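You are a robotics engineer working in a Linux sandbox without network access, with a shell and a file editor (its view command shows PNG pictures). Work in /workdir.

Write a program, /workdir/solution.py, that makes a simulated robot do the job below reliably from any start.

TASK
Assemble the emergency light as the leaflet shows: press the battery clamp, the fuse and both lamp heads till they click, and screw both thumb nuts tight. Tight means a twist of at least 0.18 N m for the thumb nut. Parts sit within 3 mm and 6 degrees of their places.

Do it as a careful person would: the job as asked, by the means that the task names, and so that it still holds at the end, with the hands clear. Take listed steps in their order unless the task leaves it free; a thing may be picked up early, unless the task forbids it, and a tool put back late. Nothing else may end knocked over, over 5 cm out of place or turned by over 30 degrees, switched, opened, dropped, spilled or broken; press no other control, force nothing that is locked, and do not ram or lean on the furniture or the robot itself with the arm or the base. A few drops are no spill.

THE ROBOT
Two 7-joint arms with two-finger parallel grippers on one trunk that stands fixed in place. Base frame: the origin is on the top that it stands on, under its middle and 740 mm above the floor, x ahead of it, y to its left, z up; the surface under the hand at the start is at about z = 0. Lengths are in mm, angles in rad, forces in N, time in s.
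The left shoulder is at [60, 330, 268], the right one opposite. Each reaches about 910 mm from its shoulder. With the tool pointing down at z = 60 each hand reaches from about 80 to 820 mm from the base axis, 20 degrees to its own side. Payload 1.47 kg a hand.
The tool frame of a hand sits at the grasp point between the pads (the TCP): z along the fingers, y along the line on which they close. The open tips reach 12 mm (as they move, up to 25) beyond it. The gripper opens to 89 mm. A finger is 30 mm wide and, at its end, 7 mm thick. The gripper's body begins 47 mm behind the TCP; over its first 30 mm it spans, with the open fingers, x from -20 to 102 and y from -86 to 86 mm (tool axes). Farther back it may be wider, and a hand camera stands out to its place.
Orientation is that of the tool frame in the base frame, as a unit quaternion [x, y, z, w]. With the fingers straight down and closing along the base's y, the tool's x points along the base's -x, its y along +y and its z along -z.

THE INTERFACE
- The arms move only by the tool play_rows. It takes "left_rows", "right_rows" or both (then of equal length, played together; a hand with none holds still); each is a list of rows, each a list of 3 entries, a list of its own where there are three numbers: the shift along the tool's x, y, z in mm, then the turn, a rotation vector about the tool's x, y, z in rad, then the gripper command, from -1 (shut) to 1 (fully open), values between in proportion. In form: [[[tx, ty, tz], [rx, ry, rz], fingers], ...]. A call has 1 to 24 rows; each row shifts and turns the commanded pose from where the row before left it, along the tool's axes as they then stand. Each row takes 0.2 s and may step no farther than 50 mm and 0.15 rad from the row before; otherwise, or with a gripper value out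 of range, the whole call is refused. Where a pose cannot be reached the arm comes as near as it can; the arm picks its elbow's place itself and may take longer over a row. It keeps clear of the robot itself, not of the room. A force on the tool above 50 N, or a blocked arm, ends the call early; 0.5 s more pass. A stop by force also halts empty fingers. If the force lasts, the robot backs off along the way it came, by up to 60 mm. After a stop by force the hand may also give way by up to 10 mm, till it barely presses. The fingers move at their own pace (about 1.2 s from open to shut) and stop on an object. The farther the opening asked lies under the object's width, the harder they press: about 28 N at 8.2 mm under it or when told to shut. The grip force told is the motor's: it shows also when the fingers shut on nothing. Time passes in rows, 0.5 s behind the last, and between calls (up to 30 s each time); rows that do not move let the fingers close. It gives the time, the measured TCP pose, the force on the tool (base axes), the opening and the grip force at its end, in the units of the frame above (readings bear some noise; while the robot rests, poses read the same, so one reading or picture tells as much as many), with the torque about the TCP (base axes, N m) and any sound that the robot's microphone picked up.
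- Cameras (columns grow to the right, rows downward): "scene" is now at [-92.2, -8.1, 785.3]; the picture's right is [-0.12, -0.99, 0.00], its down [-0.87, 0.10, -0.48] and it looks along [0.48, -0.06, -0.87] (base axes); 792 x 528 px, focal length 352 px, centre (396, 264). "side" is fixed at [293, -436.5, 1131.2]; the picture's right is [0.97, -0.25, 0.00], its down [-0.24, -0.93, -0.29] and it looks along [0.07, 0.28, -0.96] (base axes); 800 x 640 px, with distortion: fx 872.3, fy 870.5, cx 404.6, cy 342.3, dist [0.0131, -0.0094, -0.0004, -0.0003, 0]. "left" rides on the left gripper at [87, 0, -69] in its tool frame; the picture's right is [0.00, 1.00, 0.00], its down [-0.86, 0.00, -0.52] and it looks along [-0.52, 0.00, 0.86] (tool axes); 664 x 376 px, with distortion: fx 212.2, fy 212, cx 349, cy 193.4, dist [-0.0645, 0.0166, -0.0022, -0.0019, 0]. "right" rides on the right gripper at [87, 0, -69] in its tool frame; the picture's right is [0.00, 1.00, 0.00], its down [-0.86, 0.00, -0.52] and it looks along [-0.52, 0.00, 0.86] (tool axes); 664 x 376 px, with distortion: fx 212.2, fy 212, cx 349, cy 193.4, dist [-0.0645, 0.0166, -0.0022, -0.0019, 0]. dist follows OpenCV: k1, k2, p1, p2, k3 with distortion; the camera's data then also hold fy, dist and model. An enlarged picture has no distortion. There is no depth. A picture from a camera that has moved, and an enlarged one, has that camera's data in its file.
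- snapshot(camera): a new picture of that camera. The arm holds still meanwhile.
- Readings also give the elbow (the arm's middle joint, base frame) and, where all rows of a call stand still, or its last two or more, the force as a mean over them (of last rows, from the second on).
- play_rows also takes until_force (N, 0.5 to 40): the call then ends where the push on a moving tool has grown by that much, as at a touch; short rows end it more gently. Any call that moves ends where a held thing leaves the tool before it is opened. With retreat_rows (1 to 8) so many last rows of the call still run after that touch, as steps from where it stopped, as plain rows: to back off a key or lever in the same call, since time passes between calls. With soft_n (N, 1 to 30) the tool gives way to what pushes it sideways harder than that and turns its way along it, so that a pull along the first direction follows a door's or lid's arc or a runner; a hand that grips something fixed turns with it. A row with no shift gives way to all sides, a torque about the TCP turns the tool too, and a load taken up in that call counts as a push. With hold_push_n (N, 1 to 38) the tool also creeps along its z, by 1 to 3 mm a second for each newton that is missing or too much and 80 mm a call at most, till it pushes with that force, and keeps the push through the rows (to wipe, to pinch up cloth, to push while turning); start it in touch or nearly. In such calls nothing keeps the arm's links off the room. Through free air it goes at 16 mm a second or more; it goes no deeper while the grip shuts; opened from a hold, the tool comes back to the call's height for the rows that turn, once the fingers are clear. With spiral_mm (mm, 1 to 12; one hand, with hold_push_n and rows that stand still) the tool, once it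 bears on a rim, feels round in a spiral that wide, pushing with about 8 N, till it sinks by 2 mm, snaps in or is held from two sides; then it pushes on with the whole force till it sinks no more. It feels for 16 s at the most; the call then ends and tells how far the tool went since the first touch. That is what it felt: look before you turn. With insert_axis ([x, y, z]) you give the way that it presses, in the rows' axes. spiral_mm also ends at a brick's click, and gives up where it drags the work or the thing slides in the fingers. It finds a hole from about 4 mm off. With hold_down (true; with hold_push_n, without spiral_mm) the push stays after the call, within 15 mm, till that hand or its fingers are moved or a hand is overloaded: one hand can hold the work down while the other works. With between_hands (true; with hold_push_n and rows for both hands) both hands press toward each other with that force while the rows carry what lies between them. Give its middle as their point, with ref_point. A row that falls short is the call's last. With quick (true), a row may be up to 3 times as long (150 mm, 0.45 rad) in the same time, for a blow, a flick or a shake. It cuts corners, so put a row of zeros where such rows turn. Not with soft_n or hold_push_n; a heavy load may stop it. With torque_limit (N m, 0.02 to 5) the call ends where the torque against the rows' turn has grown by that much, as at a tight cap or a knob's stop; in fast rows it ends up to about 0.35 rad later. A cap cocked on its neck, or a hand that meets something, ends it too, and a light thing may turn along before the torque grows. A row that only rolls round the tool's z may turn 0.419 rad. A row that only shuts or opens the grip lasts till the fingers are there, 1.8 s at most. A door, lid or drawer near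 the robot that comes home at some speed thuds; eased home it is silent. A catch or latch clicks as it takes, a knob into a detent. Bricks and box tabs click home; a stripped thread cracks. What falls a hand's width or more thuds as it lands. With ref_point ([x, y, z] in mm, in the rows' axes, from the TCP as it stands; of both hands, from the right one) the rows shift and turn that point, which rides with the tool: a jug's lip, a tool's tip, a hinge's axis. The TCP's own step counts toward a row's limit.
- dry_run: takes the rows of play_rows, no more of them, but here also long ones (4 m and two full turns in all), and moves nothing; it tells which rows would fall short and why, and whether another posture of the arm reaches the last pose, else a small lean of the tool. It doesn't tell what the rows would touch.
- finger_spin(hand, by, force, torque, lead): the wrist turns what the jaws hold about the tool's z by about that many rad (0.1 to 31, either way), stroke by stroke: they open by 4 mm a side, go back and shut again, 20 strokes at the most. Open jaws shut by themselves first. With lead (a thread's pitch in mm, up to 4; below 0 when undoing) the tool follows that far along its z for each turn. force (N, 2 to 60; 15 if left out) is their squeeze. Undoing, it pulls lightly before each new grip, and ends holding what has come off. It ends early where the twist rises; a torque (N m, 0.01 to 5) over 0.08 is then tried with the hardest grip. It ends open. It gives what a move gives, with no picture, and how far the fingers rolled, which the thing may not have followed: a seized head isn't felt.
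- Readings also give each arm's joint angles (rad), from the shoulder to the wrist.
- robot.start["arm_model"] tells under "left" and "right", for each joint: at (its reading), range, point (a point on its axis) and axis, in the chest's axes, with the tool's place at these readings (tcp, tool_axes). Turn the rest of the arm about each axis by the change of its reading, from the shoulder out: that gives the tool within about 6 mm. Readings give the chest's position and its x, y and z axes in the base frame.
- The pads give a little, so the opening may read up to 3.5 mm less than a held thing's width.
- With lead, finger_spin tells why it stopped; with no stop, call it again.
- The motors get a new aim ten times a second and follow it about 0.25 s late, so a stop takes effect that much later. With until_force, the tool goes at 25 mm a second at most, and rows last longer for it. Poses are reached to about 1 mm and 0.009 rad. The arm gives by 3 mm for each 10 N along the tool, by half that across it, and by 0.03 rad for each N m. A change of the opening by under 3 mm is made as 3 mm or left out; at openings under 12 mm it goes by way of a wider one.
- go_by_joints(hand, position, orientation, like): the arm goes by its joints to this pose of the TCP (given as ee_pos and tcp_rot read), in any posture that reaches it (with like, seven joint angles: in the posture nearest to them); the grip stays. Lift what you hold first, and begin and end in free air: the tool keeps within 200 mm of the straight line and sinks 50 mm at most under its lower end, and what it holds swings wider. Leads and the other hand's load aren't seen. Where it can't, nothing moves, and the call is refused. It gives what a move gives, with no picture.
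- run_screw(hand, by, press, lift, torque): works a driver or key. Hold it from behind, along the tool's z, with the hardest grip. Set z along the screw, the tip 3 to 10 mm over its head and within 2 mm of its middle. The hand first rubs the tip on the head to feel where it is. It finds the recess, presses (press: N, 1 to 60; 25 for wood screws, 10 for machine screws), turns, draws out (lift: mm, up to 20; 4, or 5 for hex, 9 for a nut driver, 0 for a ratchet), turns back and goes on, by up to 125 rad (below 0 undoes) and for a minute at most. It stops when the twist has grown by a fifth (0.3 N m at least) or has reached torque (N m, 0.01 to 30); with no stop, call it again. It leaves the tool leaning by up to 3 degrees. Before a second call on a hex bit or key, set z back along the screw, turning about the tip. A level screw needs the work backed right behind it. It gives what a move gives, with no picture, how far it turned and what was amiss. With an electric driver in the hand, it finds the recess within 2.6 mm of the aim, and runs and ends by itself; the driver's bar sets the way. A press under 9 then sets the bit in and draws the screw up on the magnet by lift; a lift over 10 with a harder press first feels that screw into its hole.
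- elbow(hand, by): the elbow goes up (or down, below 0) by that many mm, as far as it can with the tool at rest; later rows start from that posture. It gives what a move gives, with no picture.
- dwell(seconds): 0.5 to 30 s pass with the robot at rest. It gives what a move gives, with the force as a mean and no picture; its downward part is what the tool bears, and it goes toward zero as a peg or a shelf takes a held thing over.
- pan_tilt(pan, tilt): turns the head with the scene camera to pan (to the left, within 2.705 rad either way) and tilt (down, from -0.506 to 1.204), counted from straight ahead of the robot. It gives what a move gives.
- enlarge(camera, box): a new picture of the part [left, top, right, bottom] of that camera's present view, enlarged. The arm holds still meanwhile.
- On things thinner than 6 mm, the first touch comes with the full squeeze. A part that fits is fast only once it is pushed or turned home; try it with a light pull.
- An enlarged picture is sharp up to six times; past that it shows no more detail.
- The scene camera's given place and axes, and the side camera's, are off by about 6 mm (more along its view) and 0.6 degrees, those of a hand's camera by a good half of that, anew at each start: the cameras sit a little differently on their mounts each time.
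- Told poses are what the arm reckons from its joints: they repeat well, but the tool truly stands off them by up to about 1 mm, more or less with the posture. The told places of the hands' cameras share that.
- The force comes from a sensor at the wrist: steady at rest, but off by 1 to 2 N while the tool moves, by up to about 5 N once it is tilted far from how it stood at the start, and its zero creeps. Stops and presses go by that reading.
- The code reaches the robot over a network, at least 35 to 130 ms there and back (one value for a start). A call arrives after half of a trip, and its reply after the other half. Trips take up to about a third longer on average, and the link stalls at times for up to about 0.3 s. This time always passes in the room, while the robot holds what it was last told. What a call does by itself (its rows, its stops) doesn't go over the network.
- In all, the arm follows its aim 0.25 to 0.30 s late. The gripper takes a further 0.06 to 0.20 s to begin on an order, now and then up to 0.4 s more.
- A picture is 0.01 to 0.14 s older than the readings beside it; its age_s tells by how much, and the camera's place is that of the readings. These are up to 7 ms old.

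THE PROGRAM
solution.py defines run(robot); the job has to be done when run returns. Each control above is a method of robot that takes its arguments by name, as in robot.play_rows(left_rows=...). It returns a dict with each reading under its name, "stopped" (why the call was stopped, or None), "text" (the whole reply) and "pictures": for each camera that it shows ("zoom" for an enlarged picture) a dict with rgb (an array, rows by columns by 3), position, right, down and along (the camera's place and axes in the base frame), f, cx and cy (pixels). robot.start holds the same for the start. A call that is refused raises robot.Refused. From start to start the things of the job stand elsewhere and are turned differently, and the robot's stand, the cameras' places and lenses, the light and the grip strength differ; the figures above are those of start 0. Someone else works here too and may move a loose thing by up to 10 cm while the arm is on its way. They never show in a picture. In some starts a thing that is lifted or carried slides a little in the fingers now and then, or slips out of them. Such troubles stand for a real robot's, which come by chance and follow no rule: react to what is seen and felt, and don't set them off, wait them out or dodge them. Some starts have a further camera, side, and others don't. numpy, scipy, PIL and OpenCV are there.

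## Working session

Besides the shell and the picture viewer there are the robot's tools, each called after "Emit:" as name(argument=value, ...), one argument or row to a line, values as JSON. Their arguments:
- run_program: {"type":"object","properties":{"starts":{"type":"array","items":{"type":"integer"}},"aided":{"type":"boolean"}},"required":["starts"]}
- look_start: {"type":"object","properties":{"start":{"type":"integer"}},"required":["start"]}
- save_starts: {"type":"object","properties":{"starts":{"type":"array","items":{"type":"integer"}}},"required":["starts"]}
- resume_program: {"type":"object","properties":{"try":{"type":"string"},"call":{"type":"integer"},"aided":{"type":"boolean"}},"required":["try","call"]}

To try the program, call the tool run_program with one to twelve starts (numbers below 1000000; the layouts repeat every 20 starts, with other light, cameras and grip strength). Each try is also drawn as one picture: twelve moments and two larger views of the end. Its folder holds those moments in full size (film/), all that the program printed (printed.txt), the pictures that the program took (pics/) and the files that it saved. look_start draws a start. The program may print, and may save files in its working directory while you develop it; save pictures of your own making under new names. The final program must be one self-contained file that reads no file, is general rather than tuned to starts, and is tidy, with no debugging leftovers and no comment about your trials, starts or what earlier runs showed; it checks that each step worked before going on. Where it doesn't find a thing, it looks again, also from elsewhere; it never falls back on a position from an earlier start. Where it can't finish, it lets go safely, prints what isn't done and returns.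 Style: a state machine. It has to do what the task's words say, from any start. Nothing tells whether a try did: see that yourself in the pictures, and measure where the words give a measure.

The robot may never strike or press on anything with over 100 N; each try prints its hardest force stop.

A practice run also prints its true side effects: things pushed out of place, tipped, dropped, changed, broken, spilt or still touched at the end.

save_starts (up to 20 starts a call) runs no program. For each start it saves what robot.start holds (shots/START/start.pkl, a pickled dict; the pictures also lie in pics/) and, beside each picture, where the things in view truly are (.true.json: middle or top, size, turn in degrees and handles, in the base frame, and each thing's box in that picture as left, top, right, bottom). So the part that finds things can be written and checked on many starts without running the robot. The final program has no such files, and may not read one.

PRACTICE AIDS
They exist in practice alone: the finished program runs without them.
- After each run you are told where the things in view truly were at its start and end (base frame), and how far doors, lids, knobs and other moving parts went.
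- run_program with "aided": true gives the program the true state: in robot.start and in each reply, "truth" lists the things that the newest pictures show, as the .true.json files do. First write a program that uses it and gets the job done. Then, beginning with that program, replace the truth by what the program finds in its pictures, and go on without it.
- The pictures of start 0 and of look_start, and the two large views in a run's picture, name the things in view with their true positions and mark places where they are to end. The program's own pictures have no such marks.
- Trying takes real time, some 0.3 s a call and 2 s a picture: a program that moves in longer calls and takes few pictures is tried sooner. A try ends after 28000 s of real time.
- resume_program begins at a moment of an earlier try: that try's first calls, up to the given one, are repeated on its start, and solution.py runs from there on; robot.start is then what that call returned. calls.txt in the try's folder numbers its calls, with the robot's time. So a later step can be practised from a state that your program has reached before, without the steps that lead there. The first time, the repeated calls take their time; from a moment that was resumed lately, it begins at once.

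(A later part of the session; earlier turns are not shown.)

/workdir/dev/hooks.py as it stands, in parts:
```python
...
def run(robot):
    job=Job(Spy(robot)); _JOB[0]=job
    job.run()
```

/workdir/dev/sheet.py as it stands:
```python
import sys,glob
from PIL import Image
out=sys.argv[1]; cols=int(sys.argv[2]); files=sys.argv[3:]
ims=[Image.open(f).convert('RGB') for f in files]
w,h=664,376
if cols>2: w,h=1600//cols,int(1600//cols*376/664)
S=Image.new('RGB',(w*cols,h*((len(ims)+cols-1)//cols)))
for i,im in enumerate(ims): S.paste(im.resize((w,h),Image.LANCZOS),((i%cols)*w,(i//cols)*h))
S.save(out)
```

Emit:
run_program(
  starts=[0,1,3,6],
  aided=true,
)

```text
start 0: the program ran to its end; ended at 432 s after 304 calls; force stops 0; side effects: none; picture: runs/007_start0/film.png
truly, at the start (base frame, mm): emergency light housing middle [453.0, 46.0, 37.0], turned -90.0 degrees; backup battery middle [317.0, -316.0, 26.0], turned -95.0 degrees; charger board middle [325.0, -227.0, 18.0], turned -95.0 degrees; test plunger middle [389.0, -393.0, 29.0], turned -95.0 degrees; light cover middle [348.0, 282.0, 18.0], turned 1.0 degrees; battery clamp middle [311.0, -393.0, 20.0], turned -95.0 degrees; blade fuse middle [238.0, -355.0, 14.0], turned -95.0 degrees; thumb nut middle [251.0, -210.0, 11.0], turned -95.0 degrees; lamp head middle [403.0, -228.0, 33.0], turned -95.0 degrees; thumb nut middle [245.0, -280.0, 11.0], turned -95.0 degrees; lamp head middle [396.0, -313.0, 33.0], turned -95.0 degrees; light parts tray middle [323.0, -302.0, 10.0], turned -95.0 degrees; emergency light leaflet middle [585.0, -344.0, 133.0], turned -90.0 degrees
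truly, at the end (base frame, mm): emergency light housing middle [453.0, 46.0, 37.0], turned -90.0 degrees; backup battery middle [453.0, 86.0, 28.0], turned -90.0 degrees; charger board middle [453.0, 5.0, 26.0], turned -90.0 degrees; test plunger middle [388.0, -393.0, 29.0], turned -95.0 degrees; light cover middle [348.0, 282.0, 18.0], turned 1.0 degrees; battery clamp middle [453.0, 86.0, 38.0], turned -90.0 degrees; blade fuse middle [238.0, -355.0, 14.0], turned -95.0 degrees; thumb nut middle [250.0, -210.0, 11.0], turned -95.0 degrees; lamp head middle [402.0, -228.0, 33.0], turned -95.0 degrees; thumb nut middle [244.0, -280.0, 11.0], turned -95.0 degrees; lamp head middle [395.0, -313.0, 33.0], turned -95.0 degrees; light parts tray middle [323.0, -302.0, 10.0], turned -95.0 degrees; emergency light leaflet middle [585.0, -344.0, 133.0], turned -90.0 degrees
73.0, 4.0], 3.0)] d086 0.2s
== pick fuse #284
   #285 t401 r go_by_joints/pick p[236.8, -365.2, 139.9] F[0.0, -0.1, 0.2] gap 25.6/0.1 
   #286 t402 r rows/travel p[237.0, -365.2, 140.2] F[-0.2, 0.0, 0.6] gap 25.6/0.1 
   #287 t403 r rows/set_gap p[236.5, -365.1, 140.3] F[-0.2, -0.1, 0.3] gap 17.6/0.1 
  fit/sight_part d [0.27, 0.32, 0.05] r[-0.0, 0.001, 0.067] at [238.3, -355.3, 4.1] share 1.00 n74 d087 0.0s
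  locate/sight_part d [0.29, 0.32, 0.05] r[0.006, 0.001, 0.082] at [238.4, -355.3, 4.0] share 1.00 n74 d088 0.3s
   #289 t405 r rows/move p[237.6, -365.5, 139.6] F[-0.1, -0.4, 0.4] gap 17.6/0.0 
   #290 t410 r rows/move{'until_force': 5} p[237.5, -366.4, 59.0] F[0.0, -0.1, 0.4] gap 17.6/0.1 
  fit/sight_part d [0.45, -0.2, 0.02] r[-0.0, -0.0, 0.002] at [238.2, -355.8, 4.0] share 0.50 n74 d089 0.0s
  locate/sight_part d [-0.88, -0.2, 0.01] r[-0.0, -0.0, 0.005] at [238.3, -354.4, 4.0] share 0.51 n74 d090 0.2s
Trouble in pick: the fuse is not where it was seen
== back_off fuse #291
   #292 t411 r rows/set_gap p[237.4, -366.2, 58.9] F[0.0, -0.1, 0.3] gap 25.6/0.1 
   #293 t413 r rows/move p[237.9, -366.8, 82.7] F[0.3, -0.3, 0.2] gap 25.6/0.1 
   #294 t415 r rows/move p[237.5, -366.0, 149.4] F[0.1, -0.1, 0.2] gap 25.6/0.2 
== find fuse #294
   #295 t418 r go_by_joints/next_view p[380.2, -80.4, 300.1] F[0.0, -0.4, 0.2] gap 25.6/0.0 
   #296 t419 r rows/travel p[380.2, -80.5, 300.1] F[0.2, -0.3, 0.3] gap 25.6/0.2 
  spot fuse [(0.41, [224.0, -176.0, 4.0], 1.4), (0.26, [223.0, -186.0, 4.0], 1.4), (0.19, [226.0, -166.0, 4.0], 1.2)] d091 0.3s
Trouble in find: the fuse does not show
== back_off fuse #297
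== find fuse #297
   #298 t422 r go_by_joints/park p[301.0, -439.6, 300.7] F[0.1, -0.5, 0.2] gap 25.6/0.0 
   #299 t423 r rows/travel p[300.9, -439.7, 300.4] F[-0.2, -0.5, 0.2] gap 25.6/0.0 
   #300 t426 l go_by_joints/next_view p[380.2, 220.1, 299.7] F[-0.2, 0.9, 0.1] gap 88.8/0.0 
   #301 t427 l rows/travel p[380.2, 220.4, 299.7] F[-0.1, 0.7, 0.1] gap 88.8/0.0 
  spot fuse [(0.15, [498.0, 121.0, 4.0], 1.6), (0.15, [450.0, 199.0, 4.0], 0.0), (0.14, [457.0, 120.0, 4.0], 2.0)] d092 0.2s
Trouble in find: the fuse does not show
== give_up fuse #302
== finish fuse #302
   #303 t431 l go_by_joints/park p[299.9, 440.3, 300.4] F[0.2, 0.2, 0.1] gap 88.8/0.1 
   #304 t432 l rows/travel p[299.9, 440.1, 300.1] F[0.4, 0.3, -0.1] gap 88.8/0.1 
Not done: fuse
Not done: test plunger
Not done: cover
Not done: thumb nut
Not done: thumb nut
Not done: lamp head
Not done: lamp head

start 1: the program ran to its end; ended at 1006 s after 568 calls; force stops 0; side effects: none; picture: runs/007_start1/film.png
truly, at the start (base frame, mm): emergency light housing middle [496.0, 26.0, 37.0], turned -89.0 degrees; backup battery middle [362.0, -310.0, 26.0], turned -98.0 degrees; charger board middle [374.0, -221.0, 18.0], turned -98.0 degrees; test plunger middle [429.0, -390.0, 29.0], turned -98.0 degrees; light cover middle [383.0, 265.0, 18.0], turned -5.0 degrees; battery clamp middle [351.0, -386.0, 20.0], turned -98.0 degrees; blade fuse middle [281.0, -345.0, 14.0], turned -98.0 degrees; thumb nut middle [301.0, -201.0, 11.0], turned -98.0 degrees; lamp head middle [452.0, -227.0, 33.0], turned -98.0 degrees; thumb nut middle [292.0, -270.0, 11.0], turned -98.0 degrees; lamp head middle [440.0, -311.0, 33.0], turned -98.0 degrees; emergency light leaflet middle [630.0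, -373.0, 133.0], turned -91.0 degrees; light parts tray middle [369.0, -296.0, 10.0], turned -98.0 degrees
truly, at the end (base frame, mm): emergency light housing middle [496.0, 26.0, 37.0], turned -89.0 degrees; backup battery middle [495.0, 66.0, 28.0], turned -89.0 degrees; charger board middle [496.0, -16.0, 26.0], turned -89.0 degrees; test plunger middle [495.0, 26.0, 42.0], turned -99.0 degrees; light cover middle [495.0, 26.0, 42.0], turned 91.0 degrees; battery clamp middle [495.0, 66.0, 38.0], turned -89.0 degrees; blade fuse middle [480.0, -16.0, 28.0], turned -89.0 degrees; thumb nut middle [495.0, 108.0, 66.0], turned -116.0 degrees; lamp head middle [494.0, 154.0, 54.0], turned -98.0 degrees; thumb nut middle [496.0, -56.0, 66.0], turned -118.0 degrees; lamp head middle [497.0, -102.0, 54.0], turned -97.0 degrees; light parts tray middle [369.0, -296.0, 10.0], turned -98.0 degrees; emergency light leaflet middle [630.0, -373.0, 133.0], turned -91.0 degrees
p[496.2, -101.1, 99.4] F[0.2, -0.4, 0.2] gap 51.1/26.9 
   #545 t982 r rows/press p[496.8, -101.3, 98.5] F[-1.6, -1.1, 2.9] gap 51.1/26.7 
   #546 t983 r rows/press p[495.9, -101.6, 97.0] F[1.9, 1.2, 0.3] gap 51.1/26.8 
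   #547 t984 r rows/press p[496.5, -101.2, 94.2] F[0.1, -1.1, -0.2] gap 51.1/26.7 
   #548 t985 r rows/press p[496.5, -101.1, 93.5] F[-0.6, -0.9, 0.8] gap 51.1/27.0 
   #549 t986 r rows/press p[496.6, -101.2, 91.6] F[0.1, -0.3, 0.2] gap 51.1/26.7 
   #550 t987 r rows/press p[496.6, -101.3, 89.9] F[0.0, 0.0, 0.1] gap 51.1/27.0 
   #551 t988 r rows/press p[496.6, -101.1, 88.8] F[0.2, -2.2, 0.5] gap 51.1/26.6 
   #552 t988 r rows/press p[496.7, -101.1, 88.8] F[-0.6, -1.8, 2.8] gap 51.1/26.1 
   #553 t989 r rows/press p[496.4, -101.3, 88.7] F[1.4, -1.5, 5.0] gap 51.1/26.8 
   #554 t990 r rows/press p[495.9, -101.4, 88.8] F[1.8, -0.9, 5.9] gap 51.1/26.9 
   #555 t991 r rows/press p[495.7, -101.5, 88.7] F[1.1, -1.2, 9.3] gap 51.1/26.8 
   #556 t992 r rows/press p[495.9, -101.5, 88.6] F[-0.3, -0.4, 12.6] gap 51.1/26.4 
   #557 t992 r rows/press p[495.9, -101.4, 88.5] F[-0.6, -1.3, 15.7] gap 51.1/26.6 
   #558 t993 r rows/press p[496.1, -101.9, 87.3] F[1.6, 0.1, 16.0] gap 51.1/26.5 heard: snap
   #559 t994 r rows/press p[496.4, -101.7, 87.3] F[2.5, -0.6, -0.1] gap 51.1/26.7 
   #560 t996 r rows/set_gap p[496.0, -101.2, 87.1] F[0.1, -0.2, 0.5] gap 61.2/0.0 
== check lamp head #560
   #561 t998 r rows/move p[496.2, -101.4, 111.5] F[0.1, -0.1, 0.5] gap 61.2/0.2 
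   #562 t999 r rows/move p[496.2, -101.2, 112.4] F[0.1, -0.2, 0.5] gap 61.2/0.0 
  TRUE now lamp head [497.0, -102.0, 54.0] yaw -97.0 tilt 0
   #564 t1001 r rows/move p[496.2, -101.7, 136.6] F[0.1, 0.1, 0.4] gap 61.2/0.0 
   #565 t1003 r rows/move p[495.8, -101.8, 177.5] F[0.2, 0.1, 0.6] gap 61.2/0.1 
  locate/sight_housing d [0.08, -0.17, -0.07] r[-0.0, 0.0, 0.001] at [494.4, 26.3, -0.1] share 0.66 n271 d161 0.2s
  fit/sight_housing d [-0.02, 0.08, -0.0] r[-0.0, -0.0, -0.0] at [494.5, 26.3, -0.1] share 0.83 n12 d162 0.0s
  fit/check d [0.64, 0.45, -0.07] r[0.003, -0.004, 0.0] share 0.89 n498 d163
  fit/check d [0.63, 0.45, -0.06] r[0.003, -0.004, 0.0] share 0.90 n498 d164
  fit/check d [0.73, 0.38, -0.16] r[0.001, -0.004, 0.0] share 0.90 n498 d165
The lamp head is in place.
== finish  #566
   #567 t1006 r go_by_joints/park p[299.5, -440.2, 300.1] F[0.0, 0.1, 0.4] gap 61.2/0.1 
   #568 t1006 r rows/travel p[299.9, -439.9, 300.2] F[0.0, 0.2, 0.5] gap 61.2/0.0 
The emergency light is assembled.

start 3: the program ran to its end; ended at 202 s after 103 calls; force stops 0; side effects: none; picture: runs/007_start3/film.png
truly, at the start (base frame, mm): emergency light housing middle [498.0, 77.0, 37.0], turned -96.0 degrees; backup battery middle [361.0, -259.0, 26.0], turned -96.0 degrees; charger board middle [371.0, -169.0, 18.0], turned -96.0 degrees; test plunger middle [430.0, -337.0, 29.0], turned -96.0 degrees; light cover middle [400.0, 349.0, 18.0], turned 6.0 degrees; battery clamp middle [352.0, -335.0, 20.0], turned -96.0 degrees; blade fuse middle [281.0, -295.0, 14.0], turned -96.0 degrees; thumb nut middle [297.0, -151.0, 11.0], turned -96.0 degrees; lamp head middle [449.0, -173.0, 33.0], turned -96.0 degrees; thumb nut middle [289.0, -221.0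, 11.0], turned -96.0 degrees; lamp head middle [439.0, -258.0, 33.0], turned -96.0 degrees; light parts tray middle [367.0, -245.0, 10.0], turned -96.0 degrees; emergency light leaflet middle [623.0, -314.0, 133.0], turned -91.0 degrees
truly, at the end (base frame, mm): emergency light housing middle [498.0, 77.0, 37.0], turned -96.0 degrees; backup battery middle [361.0, -259.0, 26.0], turned -96.0 degrees; charger board middle [371.0, -169.0, 18.0], turned -96.0 degrees; test plunger middle [430.0, -337.0, 29.0], turned -96.0 degrees; light cover middle [400.0, 349.0, 18.0], turned 6.0 degrees; battery clamp middle [352.0, -335.0, 20.0], turned -96.0 degrees; blade fuse middle [281.0, -295.0, 14.0], turned -96.0 degrees; thumb nut middle [297.0, -151.0, 11.0], turned -96.0 degrees; lamp head middle [449.0, -173.0, 33.0], turned -96.0 degrees; thumb nut middle [289.0, -221.0, 11.0], turned -96.0 degrees; lamp head middle [439.0, -258.0, 33.0], turned -96.0 degrees; light parts tray middle [367.0, -245.0, 10.0], turned -96.0 degrees; emergency light leaflet middle [623.0, -314.0, 133.0], turned -91.0 degrees
1.57), (0.23, [558.0, -392.0, 0.0], 1.55)] d031 1.2s
Trouble in find_housing: the housing does not show
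== back_off battery #85
== find_housing battery #85
   #86 t172 r go_by_joints/next_view p[380.6, -79.9, 299.9] F[-0.1, -0.1, -0.1] gap 88.8/0.1 
   #87 t172 r rows/travel p[379.7, -80.1, 300.1] F[-0.3, -0.1, 0.0] gap 88.8/0.1 
  spot housing [(0.53, [496.0, 76.0, 0.0], -1.66), (0.39, [490.0, 32.0, 0.0], -1.69), (0.3, [498.0, 106.0, 0.0], 1.47)] d032 1.3s
== calibrate_camera battery #88
   #89 t178 r go_by_joints/calibrate_camera p[496.0, 75.8, 150.6] F[-0.1, -0.5, -0.1] gap 88.8/0.0 
   #90 t179 r rows/travel p[495.8, 75.9, 150.3] F[-0.1, -0.5, -0.1] gap 88.8/0.1 
  locate/calibrate_camera d [5.34, -0.12, 1.02] r[-0.002, 0.003, -0.016] at [501.2, 75.4, 1.0] share 0.49 n445 d033 0.8s
Trouble in calibrate_camera: the housing is not where it was seen
== back_off battery #91
== find_housing battery #91
   #92 t186 r go_by_joints/park p[300.0, -440.0, 301.0] F[-0.5, -0.5, 0.4] gap 88.8/0.0 
   #93 t187 r rows/travel p[300.1, -439.9, 300.9] F[-0.4, -0.6, 0.5] gap 88.8/0.0 
   #94 t190 l go_by_joints/next_view p[380.0, 219.7, 300.1] F[0.0, 0.1, 0.4] gap 88.8/0.1 
   #95 t191 l rows/travel p[380.0, 220.0, 300.1] F[0.3, 0.0, 0.5] gap 88.8/0.0 
  spot housing [(0.45, [400.0, 346.0, 0.0], -3.01), (0.34, [446.0, 350.0, 0.0], 0.13), (0.33, [360.0, 342.0, 0.0], -3.01)] d034 1.4s
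== calibrate_camera battery #96
   #97 t196 l go_by_joints/park p[299.7, 439.7, 300.4] F[0.0, 0.3, 0.0] gap 88.8/0.0 
   #98 t197 l rows/travel p[299.9, 439.6, 300.5] F[-0.1, 0.2, 0.0] gap 88.8/0.0 
Trouble in calibrate_camera: the right hand cannot reach [400. 346. 150.]
== back_off battery #98
== find_housing battery #98
   #99 t198 r go_by_joints/next_view p[330.4, -420.0, 300.4] F[-0.2, -0.2, 0.2] gap 88.8/0.0 
   #100 t199 r rows/travel p[330.2, -420.1, 300.1] F[-0.3, -0.2, 0.2] gap 88.8/0.0 
  spot housing [(0.17, [298.0, -214.0, 0.0], -1.69), (0.17, [432.0, -272.0, 0.0], -1.64), (0.17, [442.0, -196.0, 0.0], 1.47)] d035 1.1s
Trouble in find_housing: the housing does not show
== give_up battery #101
== finish battery #101
   #102 t202 r go_by_joints/park p[299.6, -440.4, 300.3] F[-0.4, 0.2, 0.2] gap 88.8/0.0 
   #103 t202 r rows/travel p[299.9, -440.3, 300.5] F[-0.3, 0.0, 0.2] gap 88.8/0.0 
Not done: battery
Not done: battery clamp
Not done: charger board
Not done: fuse
Not done: test plunger
Not done: cover
Not done: thumb nut
Not done: thumb nut
Not done: lamp head
Not done: lamp head

start 6: the program ran to its end; ended at 1059 s after 595 calls; force stops 0; side effects: none; picture: runs/007_start6/film.png
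truly, at the start (base frame, mm): emergency light housing middle [505.0, 79.0, 37.0], turned -94.0 degrees; backup battery middle [385.0, -255.0, 26.0], turned -90.0 degrees; charger board middle [385.0, -165.0, 18.0], turned -90.0 degrees; test plunger middle [463.0, -325.0, 29.0], turned -90.0 degrees; light cover middle [385.0, 342.0, 18.0], turned 9.0 degrees; battery clamp middle [385.0, -332.0, 20.0], turned -90.0 degrees; blade fuse middle [310.0, -300.0, 14.0], turned -90.0 degrees; thumb nut middle [310.0, -155.0, 11.0], turned -90.0 degrees; lamp head middle [463.0, -160.0, 33.0], turned -90.0 degrees; thumb nut middle [310.0, -225.0, 11.0], turned -90.0 degrees; lamp head middle [463.0, -245.0, 33.0], turned -90.0 degrees; light parts tray middle [390.0, -240.0, 10.0], turned -90.0 degrees; emergency light leaflet middle [622.0, -320.0, 133.0], turned -90.0 degrees
truly, at the end (base frame, mm): emergency light housing middle [504.0, 80.0, 37.0], turned -94.0 degrees; backup battery middle [506.0, 119.0, 28.0], turned -94.0 degrees; charger board middle [501.0, 39.0, 26.0], turned -94.0 degrees; test plunger middle [503.0, 80.0, 42.0], turned -95.0 degrees; light cover middle [503.0, 80.0, 42.0], turned 86.0 degrees; battery clamp middle [507.0, 120.0, 38.0], turned -94.0 degrees; blade fuse middle [485.0, 40.0, 28.0], turned -95.0 degrees; thumb nut middle [510.0, 161.0, 66.0], turned -112.0 degrees; lamp head middle [513.0, 207.0, 54.0], turned -94.0 degrees; thumb nut middle [497.0, -2.0, 66.0], turned -114.0 degrees; lamp head middle [494.0, -48.0, 54.0], turned -95.0 degrees; light parts tray middle [390.0, -240.0, 10.0], turned -90.0 degrees; emergency light leaflet middle [622.0, -320.0, 133.0], turned -90.0 degrees
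3, 115.3] F[-0.5, -0.1, 0.0] gap 0.0/21.0 
   #571 t1033 r rows/press p[492.8, -47.3, 113.8] F[-0.4, 0.0, 0.2] gap 0.0/21.0 
   #572 t1034 r rows/press p[492.8, -48.4, 112.0] F[-0.2, 0.0, 0.2] gap 0.0/21.4 
   #573 t1035 r rows/press p[492.8, -47.4, 110.8] F[-0.3, -0.2, 0.0] gap 0.0/20.8 
   #574 t1036 r rows/press p[493.1, -47.7, 108.3] F[-0.5, -0.1, 0.0] gap 0.0/20.6 
   #575 t1037 r rows/press p[493.2, -47.4, 107.7] F[-0.3, 0.0, 0.6] gap 0.0/20.7 
   #576 t1037 r rows/press p[493.5, -47.5, 107.6] F[-1.2, 0.3, 3.5] gap 0.0/20.4 
   #577 t1038 r rows/press p[492.9, -47.9, 107.7] F[1.1, 0.6, 4.4] gap 0.0/21.9 
   #578 t1039 r rows/press p[492.7, -48.4, 107.7] F[0.9, 1.5, 6.8] gap 0.0/22.1 
   #579 t1040 r rows/press p[492.5, -48.5, 107.7] F[1.4, 1.6, 7.9] gap 0.0/22.3 
   #580 t1041 r rows/press p[492.7, -48.4, 107.6] F[0.7, 1.2, 11.1] gap 0.0/21.8 
   #581 t1042 r rows/press p[492.6, -48.3, 107.6] F[0.3, 0.1, 14.3] gap 0.0/22.5 
   #582 t1043 r rows/press p[492.8, -48.2, 107.5] F[-0.8, -0.5, 17.7] gap 0.0/22.2 
   #583 t1043 r rows/press p[492.9, -48.0, 107.5] F[-1.1, -1.2, 20.6] gap 0.0/22.1 
   #584 t1044 r rows/press p[492.9, -48.1, 107.4] F[-0.8, -0.7, 23.1] gap 0.0/22.3 
   #585 t1045 r rows/press p[492.7, -48.0, 107.3] F[-1.3, -1.5, 26.1] gap 0.0/22.1 
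   #586 t1046 r rows/press p[493.3, -47.4, 106.5] F[-1.6, -1.8, 28.1] gap 0.0/21.6 heard: snap
   #587 t1048 r rows/press p[493.0, -47.6, 107.2] F[-0.2, 0.0, 0.2] gap 0.0/21.7 
   #588 t1050 r rows/move p[493.4, -47.2, 120.5] F[-0.5, -0.2, 0.2] gap 0.0/21.1 
   #589 t1052 r rows/set_gap p[493.4, -47.2, 120.4] F[-0.4, 0.0, 0.1] gap 81.9/0.0 
== check lamp head #589
  TRUE now lamp head [494.0, -48.0, 54.0] yaw -95.0 tilt 0
   #591 t1054 r rows/move p[493.1, -47.3, 144.2] F[-0.5, -0.1, 0.1] gap 81.9/0.0 
   #592 t1055 r rows/move p[493.2, -47.3, 171.8] F[-0.5, 0.2, 0.2] gap 81.9/0.0 
  locate/sight_housing d [-0.33, -0.15, -0.05] r[-0.0, 0.0, 0.002] at [503.1, 80.2, -0.0] share 0.66 n278 d162 0.1s
  fit/sight_housing d [0.04, 0.08, 0.0] r[-0.0, 0.0, -0.0] at [503.2, 80.1, -0.0] share 0.54 n12 d163 0.0s
  fit/check d [0.88, 0.49, -0.03] r[-0.001, -0.004, -0.0] share 0.88 n498 d164
  fit/check d [0.89, 0.49, -0.03] r[-0.001, -0.004, 0.0] share 0.88 n498 d165
The lamp head is in place.
== finish  #593
   #594 t1058 r go_by_joints/park p[299.6, -439.8, 299.8] F[-0.3, 0.0, 0.0] gap 81.9/0.0 
   #595 t1059 r rows/travel p[299.7, -439.7, 299.8] F[-0.6, 0.0, 0.2] gap 81.9/0.1 
The emergency light is assembled.
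```

View /workdir/runs/007_start1/film.png

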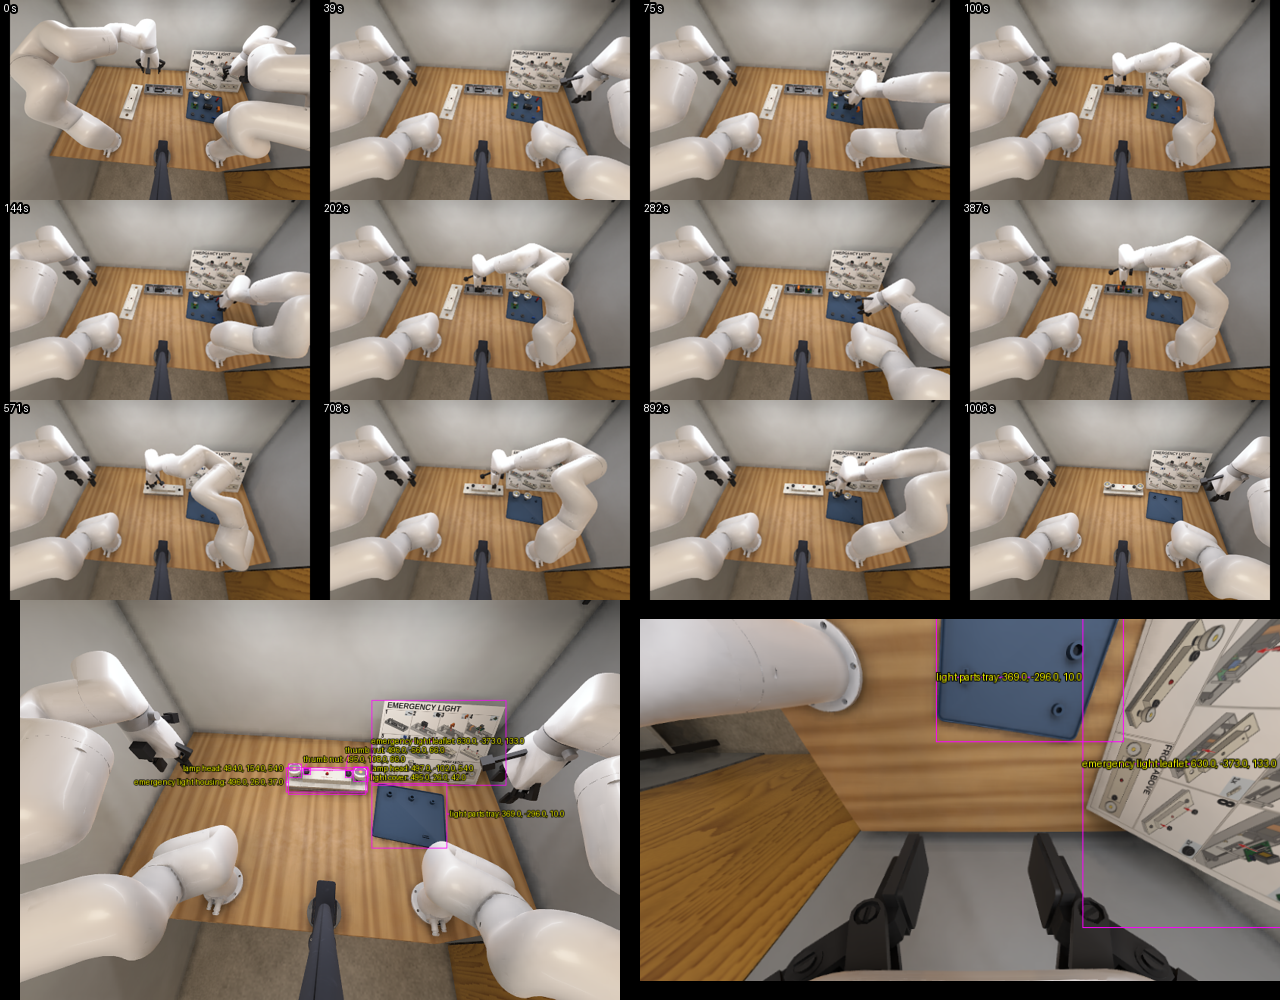

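```bash
cd /workdir; cat > dev/brief.sh <<'E'
#!/bin/bash
# brief.sh run... : troubles, clicks, truth notes
for r in "$@"; do echo "#### $r"; grep -E 'Trouble|SLID|heard|REFUSED|Not done|assembled|finger_spin|Traceback|Error|stopped' $r/printed.txt | grep -v TOUCH | cut -c1-${W:-210}; done
E
chmod +x dev/brief.sh; W=330 dev/brief.sh runs/007_start1 runs/007_start6; grep -h 'TRUE held' runs/007_start[16]/printed.txt | cut -c13-; grep -v '#' runs/007_start3/printed.txt | head -30 | cut -c1-170
```

```text
#### runs/007_start1
Trouble in insert: the battery clamp stops 28.1 mm short
   #155 t200 r rows/press p[494.6, 66.5, 58.1] F[2.5, 1.9, 16.7] gap 32.8/27.4 heard: snap
Trouble in pick: the fuse is not where it was seen
   #251 t323 r rows/press p[479.6, -20.8, 52.7] F[2.0, 0.3, 18.8] gap 5.1/27.1 heard: snap
   #402 t571 r finger_spin/g{'by': 31, 'force': 15, 'torque': 0.27, 'lead': 1.0} p[494.4, 108.4, 89.4] F[0.1, -0.4, 0.7] gap 38.2/0.2 fingers rolled: 19.548 | strokes: 7
   #404 t635 r finger_spin/g{'by': 31, 'force': 15, 'torque': 0.27, 'lead': 1.0} p[494.7, 108.4, 87.2] F[-0.2, -0.2, 0.3] gap 38.2/0.0 fingers rolled: 15.708 | strokes: 6
   #406 t661 r finger_spin/g{'by': 31, 'force': 15, 'torque': 0.27, 'lead': 1.0} p[494.1, 108.1, 88.5] F[0.4, -0.4, 0.5] gap 38.2/0.1 fingers rolled: 2.286 | strokes: 3 | stopped: the twist at the wrist rose to the torque asked for
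   #450 t781 r finger_spin/g{'by': 31, 'force': 15, 'torque': 0.27, 'lead': 1.0} p[496.7, -55.3, 91.0] F[0.1, -0.2, 0.6] gap 38.2/0.0 fingers rolled: 20.071 | strokes: 7
   #452 t845 r finger_spin/g{'by': 31, 'force': 15, 'torque': 0.27, 'lead': 1.0} p[496.1, -55.6, 86.9] F[0.1, 0.2, 0.7] gap 38.2/0.1 fingers rolled: 15.708 | strokes: 6
   #454 t870 r finger_spin/g{'by': 31, 'force': 15, 'torque': 0.27, 'lead': 1.0} p[496.0, -55.7, 88.3] F[0.1, -0.2, 0.7] gap 38.2/0.1 fingers rolled: 1.868 | strokes: 3 | stopped: the twist at the wrist rose to the torque asked for
   #507 t934 r rows/press p[493.6, 154.0, 87.3] F[-0.8, -0.6, 22.7] gap 51.1/27.4 heard: snap
   #558 t993 r rows/press p[496.1, -101.9, 87.3] F[1.6, 0.1, 16.0] gap 51.1/26.5 heard: snap
The emergency light is assembled.
#### runs/007_start6
Trouble in pick: the battery is not where it was seen
   #154 t208 r rows/press p[507.3, 118.7, 58.4] F[0.8, 1.0, 24.9] gap 32.6/28.4 heard: snap
   #250 t330 r rows/press p[484.3, 39.0, 51.3] F[0.7, -0.2, 22.9] gap 5.1/26.1 heard: snap
   #403 t589 l finger_spin/g{'by': 31, 'force': 15, 'torque': 0.27, 'lead': 1.0} p[510.3, 160.9, 90.7] F[0.0, 0.3, 0.0] gap 38.8/0.1 fingers rolled: 20.42 | strokes: 7
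   #405 t652 l finger_spin/g{'by': 31, 'force': 15, 'torque': 0.27, 'lead': 1.0} p[510.1, 161.2, 87.6] F[-0.1, 0.1, -0.1] gap 38.8/0.1 fingers rolled: 15.708 | strokes: 6
   #407 t678 l finger_spin/g{'by': 31, 'force': 15, 'torque': 0.27, 'lead': 1.0} p[509.7, 161.2, 88.9] F[0.1, 0.3, -0.1] gap 39.4/0.2 fingers rolled: 1.85 | strokes: 3 | stopped: the twist at the wrist rose to the torque asked for
   #454 t799 r finger_spin/g{'by': 31, 'force': 15, 'torque': 0.27, 'lead': 1.0} p[497.6, -2.7, 90.5] F[-0.2, 0.1, 0.0] gap 38.8/0.1 fingers rolled: 19.897 | strokes: 7
   #456 t862 r finger_spin/g{'by': 31, 'force': 15, 'torque': 0.27, 'lead': 1.0} p[497.0, -2.0, 87.2] F[-0.2, 0.0, 0.4] gap 38.8/0.1 fingers rolled: 15.708 | strokes: 6
   #458 t889 r finger_spin/g{'by': 31, 'force': 15, 'torque': 0.27, 'lead': 1.0} p[497.1, -2.0, 88.8] F[-0.6, -0.2, 0.4] gap 39.4/0.1 fingers rolled: 2.286 | strokes: 3 | stopped: the twist at the wrist rose to the torque asked for
   #508 t955 l rows/press p[512.4, 207.3, 86.7] F[0.8, 0.2, 16.0] gap 52.0/27.4 heard: snap
   #586 t1046 r rows/press p[493.3, -47.4, 106.5] F[-1.6, -1.8, 28.1] gap 0.0/21.6 heard: snap
The emergency light is assembled.
backup battery off(tool) [-0.6, 0.7, -0.2] tilt 0 
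backup battery off(tool) [-0.4, 0.9, -0.5] tilt 0 
backup battery off(tool) [-0.4, 1.2, 0.3] tilt 0 
battery clamp off(tool) [-1.5, 0.7, 0.7] tilt 0 
battery clamp off(tool) [-1.3, 0.6, 0.4] tilt 0 
battery clamp off(tool) [-0.3, 0.8, -0.2] tilt 0 
battery clamp off(tool) [-0.7, 0.5, -0.3] tilt 0 
battery clamp off(tool) [-0.7, 0.5, -0.2] tilt 0 
battery clamp off(tool) [-0.8, 0.2, -0.1] tilt 0 
charger board off(tool) [-0.7, 0.6, 0.4] tilt 0 
charger board off(tool) [-0.7, 0.6, 0.3] tilt 0 
charger board off(tool) [-0.4, 1.0, -0.2] tilt 0 
blade fuse off(tool) [-1.2, 0.1, -0.6] tilt 0 
blade fuse off(tool) [-1.1, 0.2, -0.6] tilt 0 
blade fuse off(tool) [-1.4, 0.0, -0.6] tilt 0 
test plunger off(tool) [-1.6, 0.4, 1.0] tilt 0 
test plunger off(tool) [-1.4, 0.7, 0.8] tilt 0 
test plunger off(tool) [-1.9, 0.5, 0.8] tilt 0 
light cover off(tool) [0.6, 0.6, -1.0] tilt 0 
light cover off(tool) [0.4, 0.7, -1.0] tilt 0 
light cover off(tool) [0.1, -0.1, -0.4] tilt 0 
thumb nut off(tool) [-0.7, 0.1, 0.8] tilt 0 
thumb nut off(tool) [-0.7, 0.3, -0.5] tilt 0 
thumb nut off(tool) [-1.2, 0.5, 0.2] tilt 0 
thumb nut off(tool) [-1.0, 0.6, 0.3] tilt 0 
thumb nut off(tool) [-1.1, 0.8, 0.1] tilt 0 
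thumb nut off(tool) [-1.1, 1.0, 0.3] tilt 0 
lamp head off(tool) [-0.4, 0.2, -0.4] tilt 0 
lamp head off(tool) [-0.4, 0.4, -0.5] tilt 0 
lamp head off(tool) [-0.2, 1.1, -0.4] tilt 0 
lamp head off(tool) [-0.6, 0.3, 0.2] tilt 0 
lamp head off(tool) [-0.3, 0.5, -0.1] tilt 0 
lamp head off(tool) [-0.9, 0.6, -0.4] tilt 0 
backup battery off(tool) [0.4, 0.2, -0.4] tilt 0 
backup battery off(tool) [0.4, 0.2, -0.4] tilt 0 
backup battery off(tool) [0.5, 0.2, 0.2] tilt 0 
battery clamp off(tool) [-0.6, -0.2, -0.4] tilt 0 
battery clamp off(tool) [-0.4, -0.0, -0.3] tilt 0 
battery clamp off(tool) [0.5, -0.1, 0.1] tilt 0 
charger board off(tool) [0.1, 0.5, -0.3] tilt 0 
charger board off(tool) [0.2, 0.5, -0.5] tilt 0 
charger board off(tool) [-0.4, 0.3, -0.0] tilt 0 
blade fuse off(tool) [-0.5, -0.1, -0.9] tilt 0 
blade fuse off(tool) [-0.4, -0.1, -0.8] tilt 0 
blade fuse off(tool) [0.4, 0.3, -0.6] tilt 0 
test plunger off(tool) [-1.4, 0.1, 0.2] tilt 0 
test plunger off(tool) [-1.2, -0.0, 0.4] tilt 0 
test plunger off(tool) [-0.9, 0.8, 0.6] tilt 0 
light cover off(tool) [1.0, 0.7, 0.4] tilt 0 
light cover off(tool) [0.9, 0.5, 0.2] tilt 0 
light cover off(tool) [0.6, -0.6, -0.0] tilt 0 
thumb nut off(tool) [-0.5, 0.4, 0.3] tilt 0 
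thumb nut off(tool) [-0.3, 0.2, 0.6] tilt 0 
thumb nut off(tool) [0.0, -0.4, 0.1] tilt 0 
thumb nut off(tool) [-0.5, -0.4, -0.0] tilt 0 
thumb nut off(tool) [-0.5, -0.3, 0.0] tilt 0 
thumb nut off(tool) [-0.5, -0.1, -0.1] tilt 0 
lamp head off(tool) [1.4, 0.1, -0.9] tilt 0 
lamp head off(tool) [1.4, -0.2, -0.7] tilt 0 
lamp head off(tool) [0.6, 0.4, -0.1] tilt 0 
lamp head off(tool) [0.6, 0.6, -1.0] tilt 0 
lamp head off(tool) [0.7, 0.7, -0.8] tilt 0 
lamp head off(tool) [0.3, -0.1, -0.5] tilt 0 
  spot housing [(0.72, [472.0, 76.0, 0.0], -1.66), (0.45, [366.0, 338.0, 0.0], 0.13), (0.42, [468.0, 34.0, 0.0], 1.47)] d001 6.0s
  locate/calibrate_camera d [26.51, 4.51, -0.88] r[-0.002, 0.006, -0.013] at [498.7, 78.0, -0.9] share 0.91 n434 d002 0.8s
  locate/calibrate_camera d [-0.33, -1.73, -0.55] r[0.008, 0.003, 0.0] at [498.2, 76.5, -0.5] share 0.95 n702 d003 0.7s
  locate/calibrate_camera d [-1.85, -1.65, -0.39] r[0.001, -0.002, 0.0] at [496.7, 76.6, -0.4] share 0.97 n447 d004 0.6s
  locate/calibrate_camera d [-1.8, -1.82, -0.56] r[0.001, -0.004, -0.0] at [496.8, 76.4, -0.5] share 0.98 n427 d005 0.6s
  locate/calibrate_camera d [-1.58, -1.1, -0.33] r[0.001, -0.005, 0.0] at [497.1, 77.1, -0.4] share 0.95 n467 d006 0.6s
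  calibrate [-2.31, 1.27, -0.1] r[0.002, 0.006, 0.003] [497.76, 77.34, -0.0] r[0.001, 0.001, -1.676] 0.975
  locate/calibrate_camera d [0.47, -1.5, 0.78] r[-0.006, -0.0, -0.001] at [498.1, 75.7, 0.8] share 0.57 n443 d007 0.8s
  locate/calibrate_camera d [-1.03, 2.91, 0.47] r[0.002, 0.009, -0.002] at [497.2, 78.7, 0.5] share 0.55 n697 d008 0.7s
  locate/calibrate_camera d [-3.86, 2.45, 0.98] r[-0.001, 0.0, -0.001] at [494.5, 78.5, 1.0] share 0.56 n416 d009 0.6s
  locate/calibrate_camera d [-0.69, 0.36, 1.84] r[0.001, -0.003, -0.001] at [497.4, 76.1, 1.8] share 0.48 n462 d010 0.5s
Trouble in calibrate_camera: the housing is not where it was seen
  spot housing [(0.72, [472.0, 76.0, 0.0], -1.66), (0.45, [366.0, 338.0, 0.0], 0.13), (0.42, [468.0, 34.0, 0.0], 1.47)] d011 4.8s
  locate/calibrate_camera d [26.95, 2.32, 0.94] r[-0.003, -0.003, -0.015] at [499.1, 75.8, 0.9] share 0.51 n467 d012 0.7s
  locate/calibrate_camera d [-2.04, 2.76, 0.57] r[-0.001, 0.005, 0.001] at [497.2, 78.7, 0.6] share 0.59 n698 d013 0.6s
  locate/calibrate_camera d [-5.15, 2.26, 0.82] r[-0.001, -0.0, -0.0] at [494.2, 78.5, 0.8] share 0.57 n416 d014 0.6s
  locate/calibrate_camera d [-1.57, 0.21, 1.68] r[0.001, -0.006, -0.0] at [497.7, 76.1, 1.6] share 0.50 n463 d015 0.6s
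  locate/calibrate_camera d [-1.99, -0.86, 0.21] r[-0.002, 0.001, 0.0] at [497.0, 75.0, 0.1] share 0.66 n379 d016 0.4s
  calibrate [1.06, 0.25, 0.55] r[0.007, -0.0, 0.002] [498.39, 77.02, -0.0] r[0.005, -0.005, -1.681] 0.71
Trouble in calibrate_camera: the views of the housing do not agree
  spot housing [(0.29, [558.0, -360.0, 0.0], -1.59), (0.23, [558.0, -392.0, 0.0], 1.55), (0.22, [438.0, -226.0, 0.0], 1.47)] d017 1.2s
Trouble in find_housing: the housing does not show
  spot housing [(0.53, [496.0, 76.0, 0.0], -1.66), (0.39, [490.0, 32.0, 0.0], -1.69), (0.3, [498.0, 106.0, 0.0], 1.47)] d018 1.3s
  locate/calibrate_camera d [2.28, 0.22, 1.1] r[-0.005, 0.001, -0.014] at [498.3, 75.9, 1.1] share 0.51 n445 d019 0.8s
  locate/calibrate_camera d [-1.53, 2.93, 0.37] r[0.001, 0.006, -0.0] at [496.9, 79.0, 0.4] share 0.59 n700 d020 0.7s
  locate/calibrate_camera d [-0.97, 2.5, 1.25] r[-0.001, 0.0, -0.001] at [497.5, 78.5, 1.3] share 0.58 n416 d021 0.6s
  locate/calibrate_camera d [-3.99, 2.57, 1.64] r[0.001, 0.002, -0.002] at [494.4, 78.9, 1.6] share 0.49 n460 d022 0.6s
Trouble in calibrate_camera: the housing is not where it was seen
  spot housing [(0.46, [400.0, 346.0, 0.0], -3.01), (0.34, [446.0, 350.0, 0.0], 0.13), (0.33, [360.0, 342.0, 0.0], -3.01)] d023 1.2s
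Trouble in calibrate_camera: the right hand cannot reach [400. 346. 150.]
```

```bash
cd /workdir; R=runs/007_start3; python3 dev/sheet.py tmp/s.png 2 $R/d002*.jpg $R/d003*.jpg $R/d007*.jpg $R/d008*.jpg $R/d010*.jpg $R/d018*.jpg runs/007_start0/d089*.jpg runs/007_start0/d087*.jpg; grep -B6 'Trouble in pick' runs/007_start[16]/printed.txt | cut -c1-200
```

```text
runs/007_start1/printed.txt-== pick fuse #210
runs/007_start1/printed.txt-   #211 t272 r go_by_joints/pick p[290.7, -162.6, 139.4] F[0.1, -0.2, 0.9] gap 29.2/0.0 
runs/007_start1/printed.txt-   #212 t273 r rows/travel p[290.8, -162.8, 139.5] F[0.1, -0.5, 0.8] gap 29.2/0.0 
runs/007_start1/printed.txt-   #213 t274 r rows/set_gap p[290.8, -162.8, 139.5] F[0.0, -0.5, 0.8] gap 17.9/0.0 
runs/007_start1/printed.txt-  fit/sight_part d [0.06, -0.24, 0.01] r[-0.0, -0.0, -0.011] at [291.0, -162.7, 4.0] share 0.18 n123 d065 0.0s
runs/007_start1/printed.txt-  locate/sight_part d [-2.43, -6.3, -0.0] r[-0.002, -0.0, 0.016] at [294.3, -157.1, 4.0] share 0.17 n123 d066 0.3s
runs/007_start1/printed.txt:Trouble in pick: the fuse is not where it was seen
--
runs/007_start6/printed.txt-  locate/sight_part d [1.05, -0.42, -0.09] r[-0.001, 0.001, -0.003] at [384.6, -255.0, 3.9] share 1.00 n209 d014 0.5s
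runs/007_start6/printed.txt-   #37 t70 r rows/move p[384.7, -255.0, 151.8] F[0.1, 0.2, 0.2] gap 37.1/0.0 
runs/007_start6/printed.txt-   #38 t74 r rows/move{'until_force': 5} p[384.1, -254.7, 83.1] F[0.0, 0.2, 0.3] gap 37.1/0.0 
runs/007_start6/printed.txt-  TRUE now backup battery [336.0, -300.0, 26.0] yaw -92.0 tilt 0
runs/007_start6/printed.txt-  fit/sight_part d [0.31, 0.02, 0.08] r[0.0, -0.001, 0.003] at [384.6, -255.3, 4.1] share 0.06 n209 d015 0.0s
runs/007_start6/printed.txt-  locate/sight_part d [-1.41, 0.49, -0.02] r[-0.0, 0.0, -0.008] at [385.0, -253.6, 4.0] share 0.05 n209 d016 0.2s
runs/007_start6/printed.txt:Trouble in pick: the battery is not where it was seen
```

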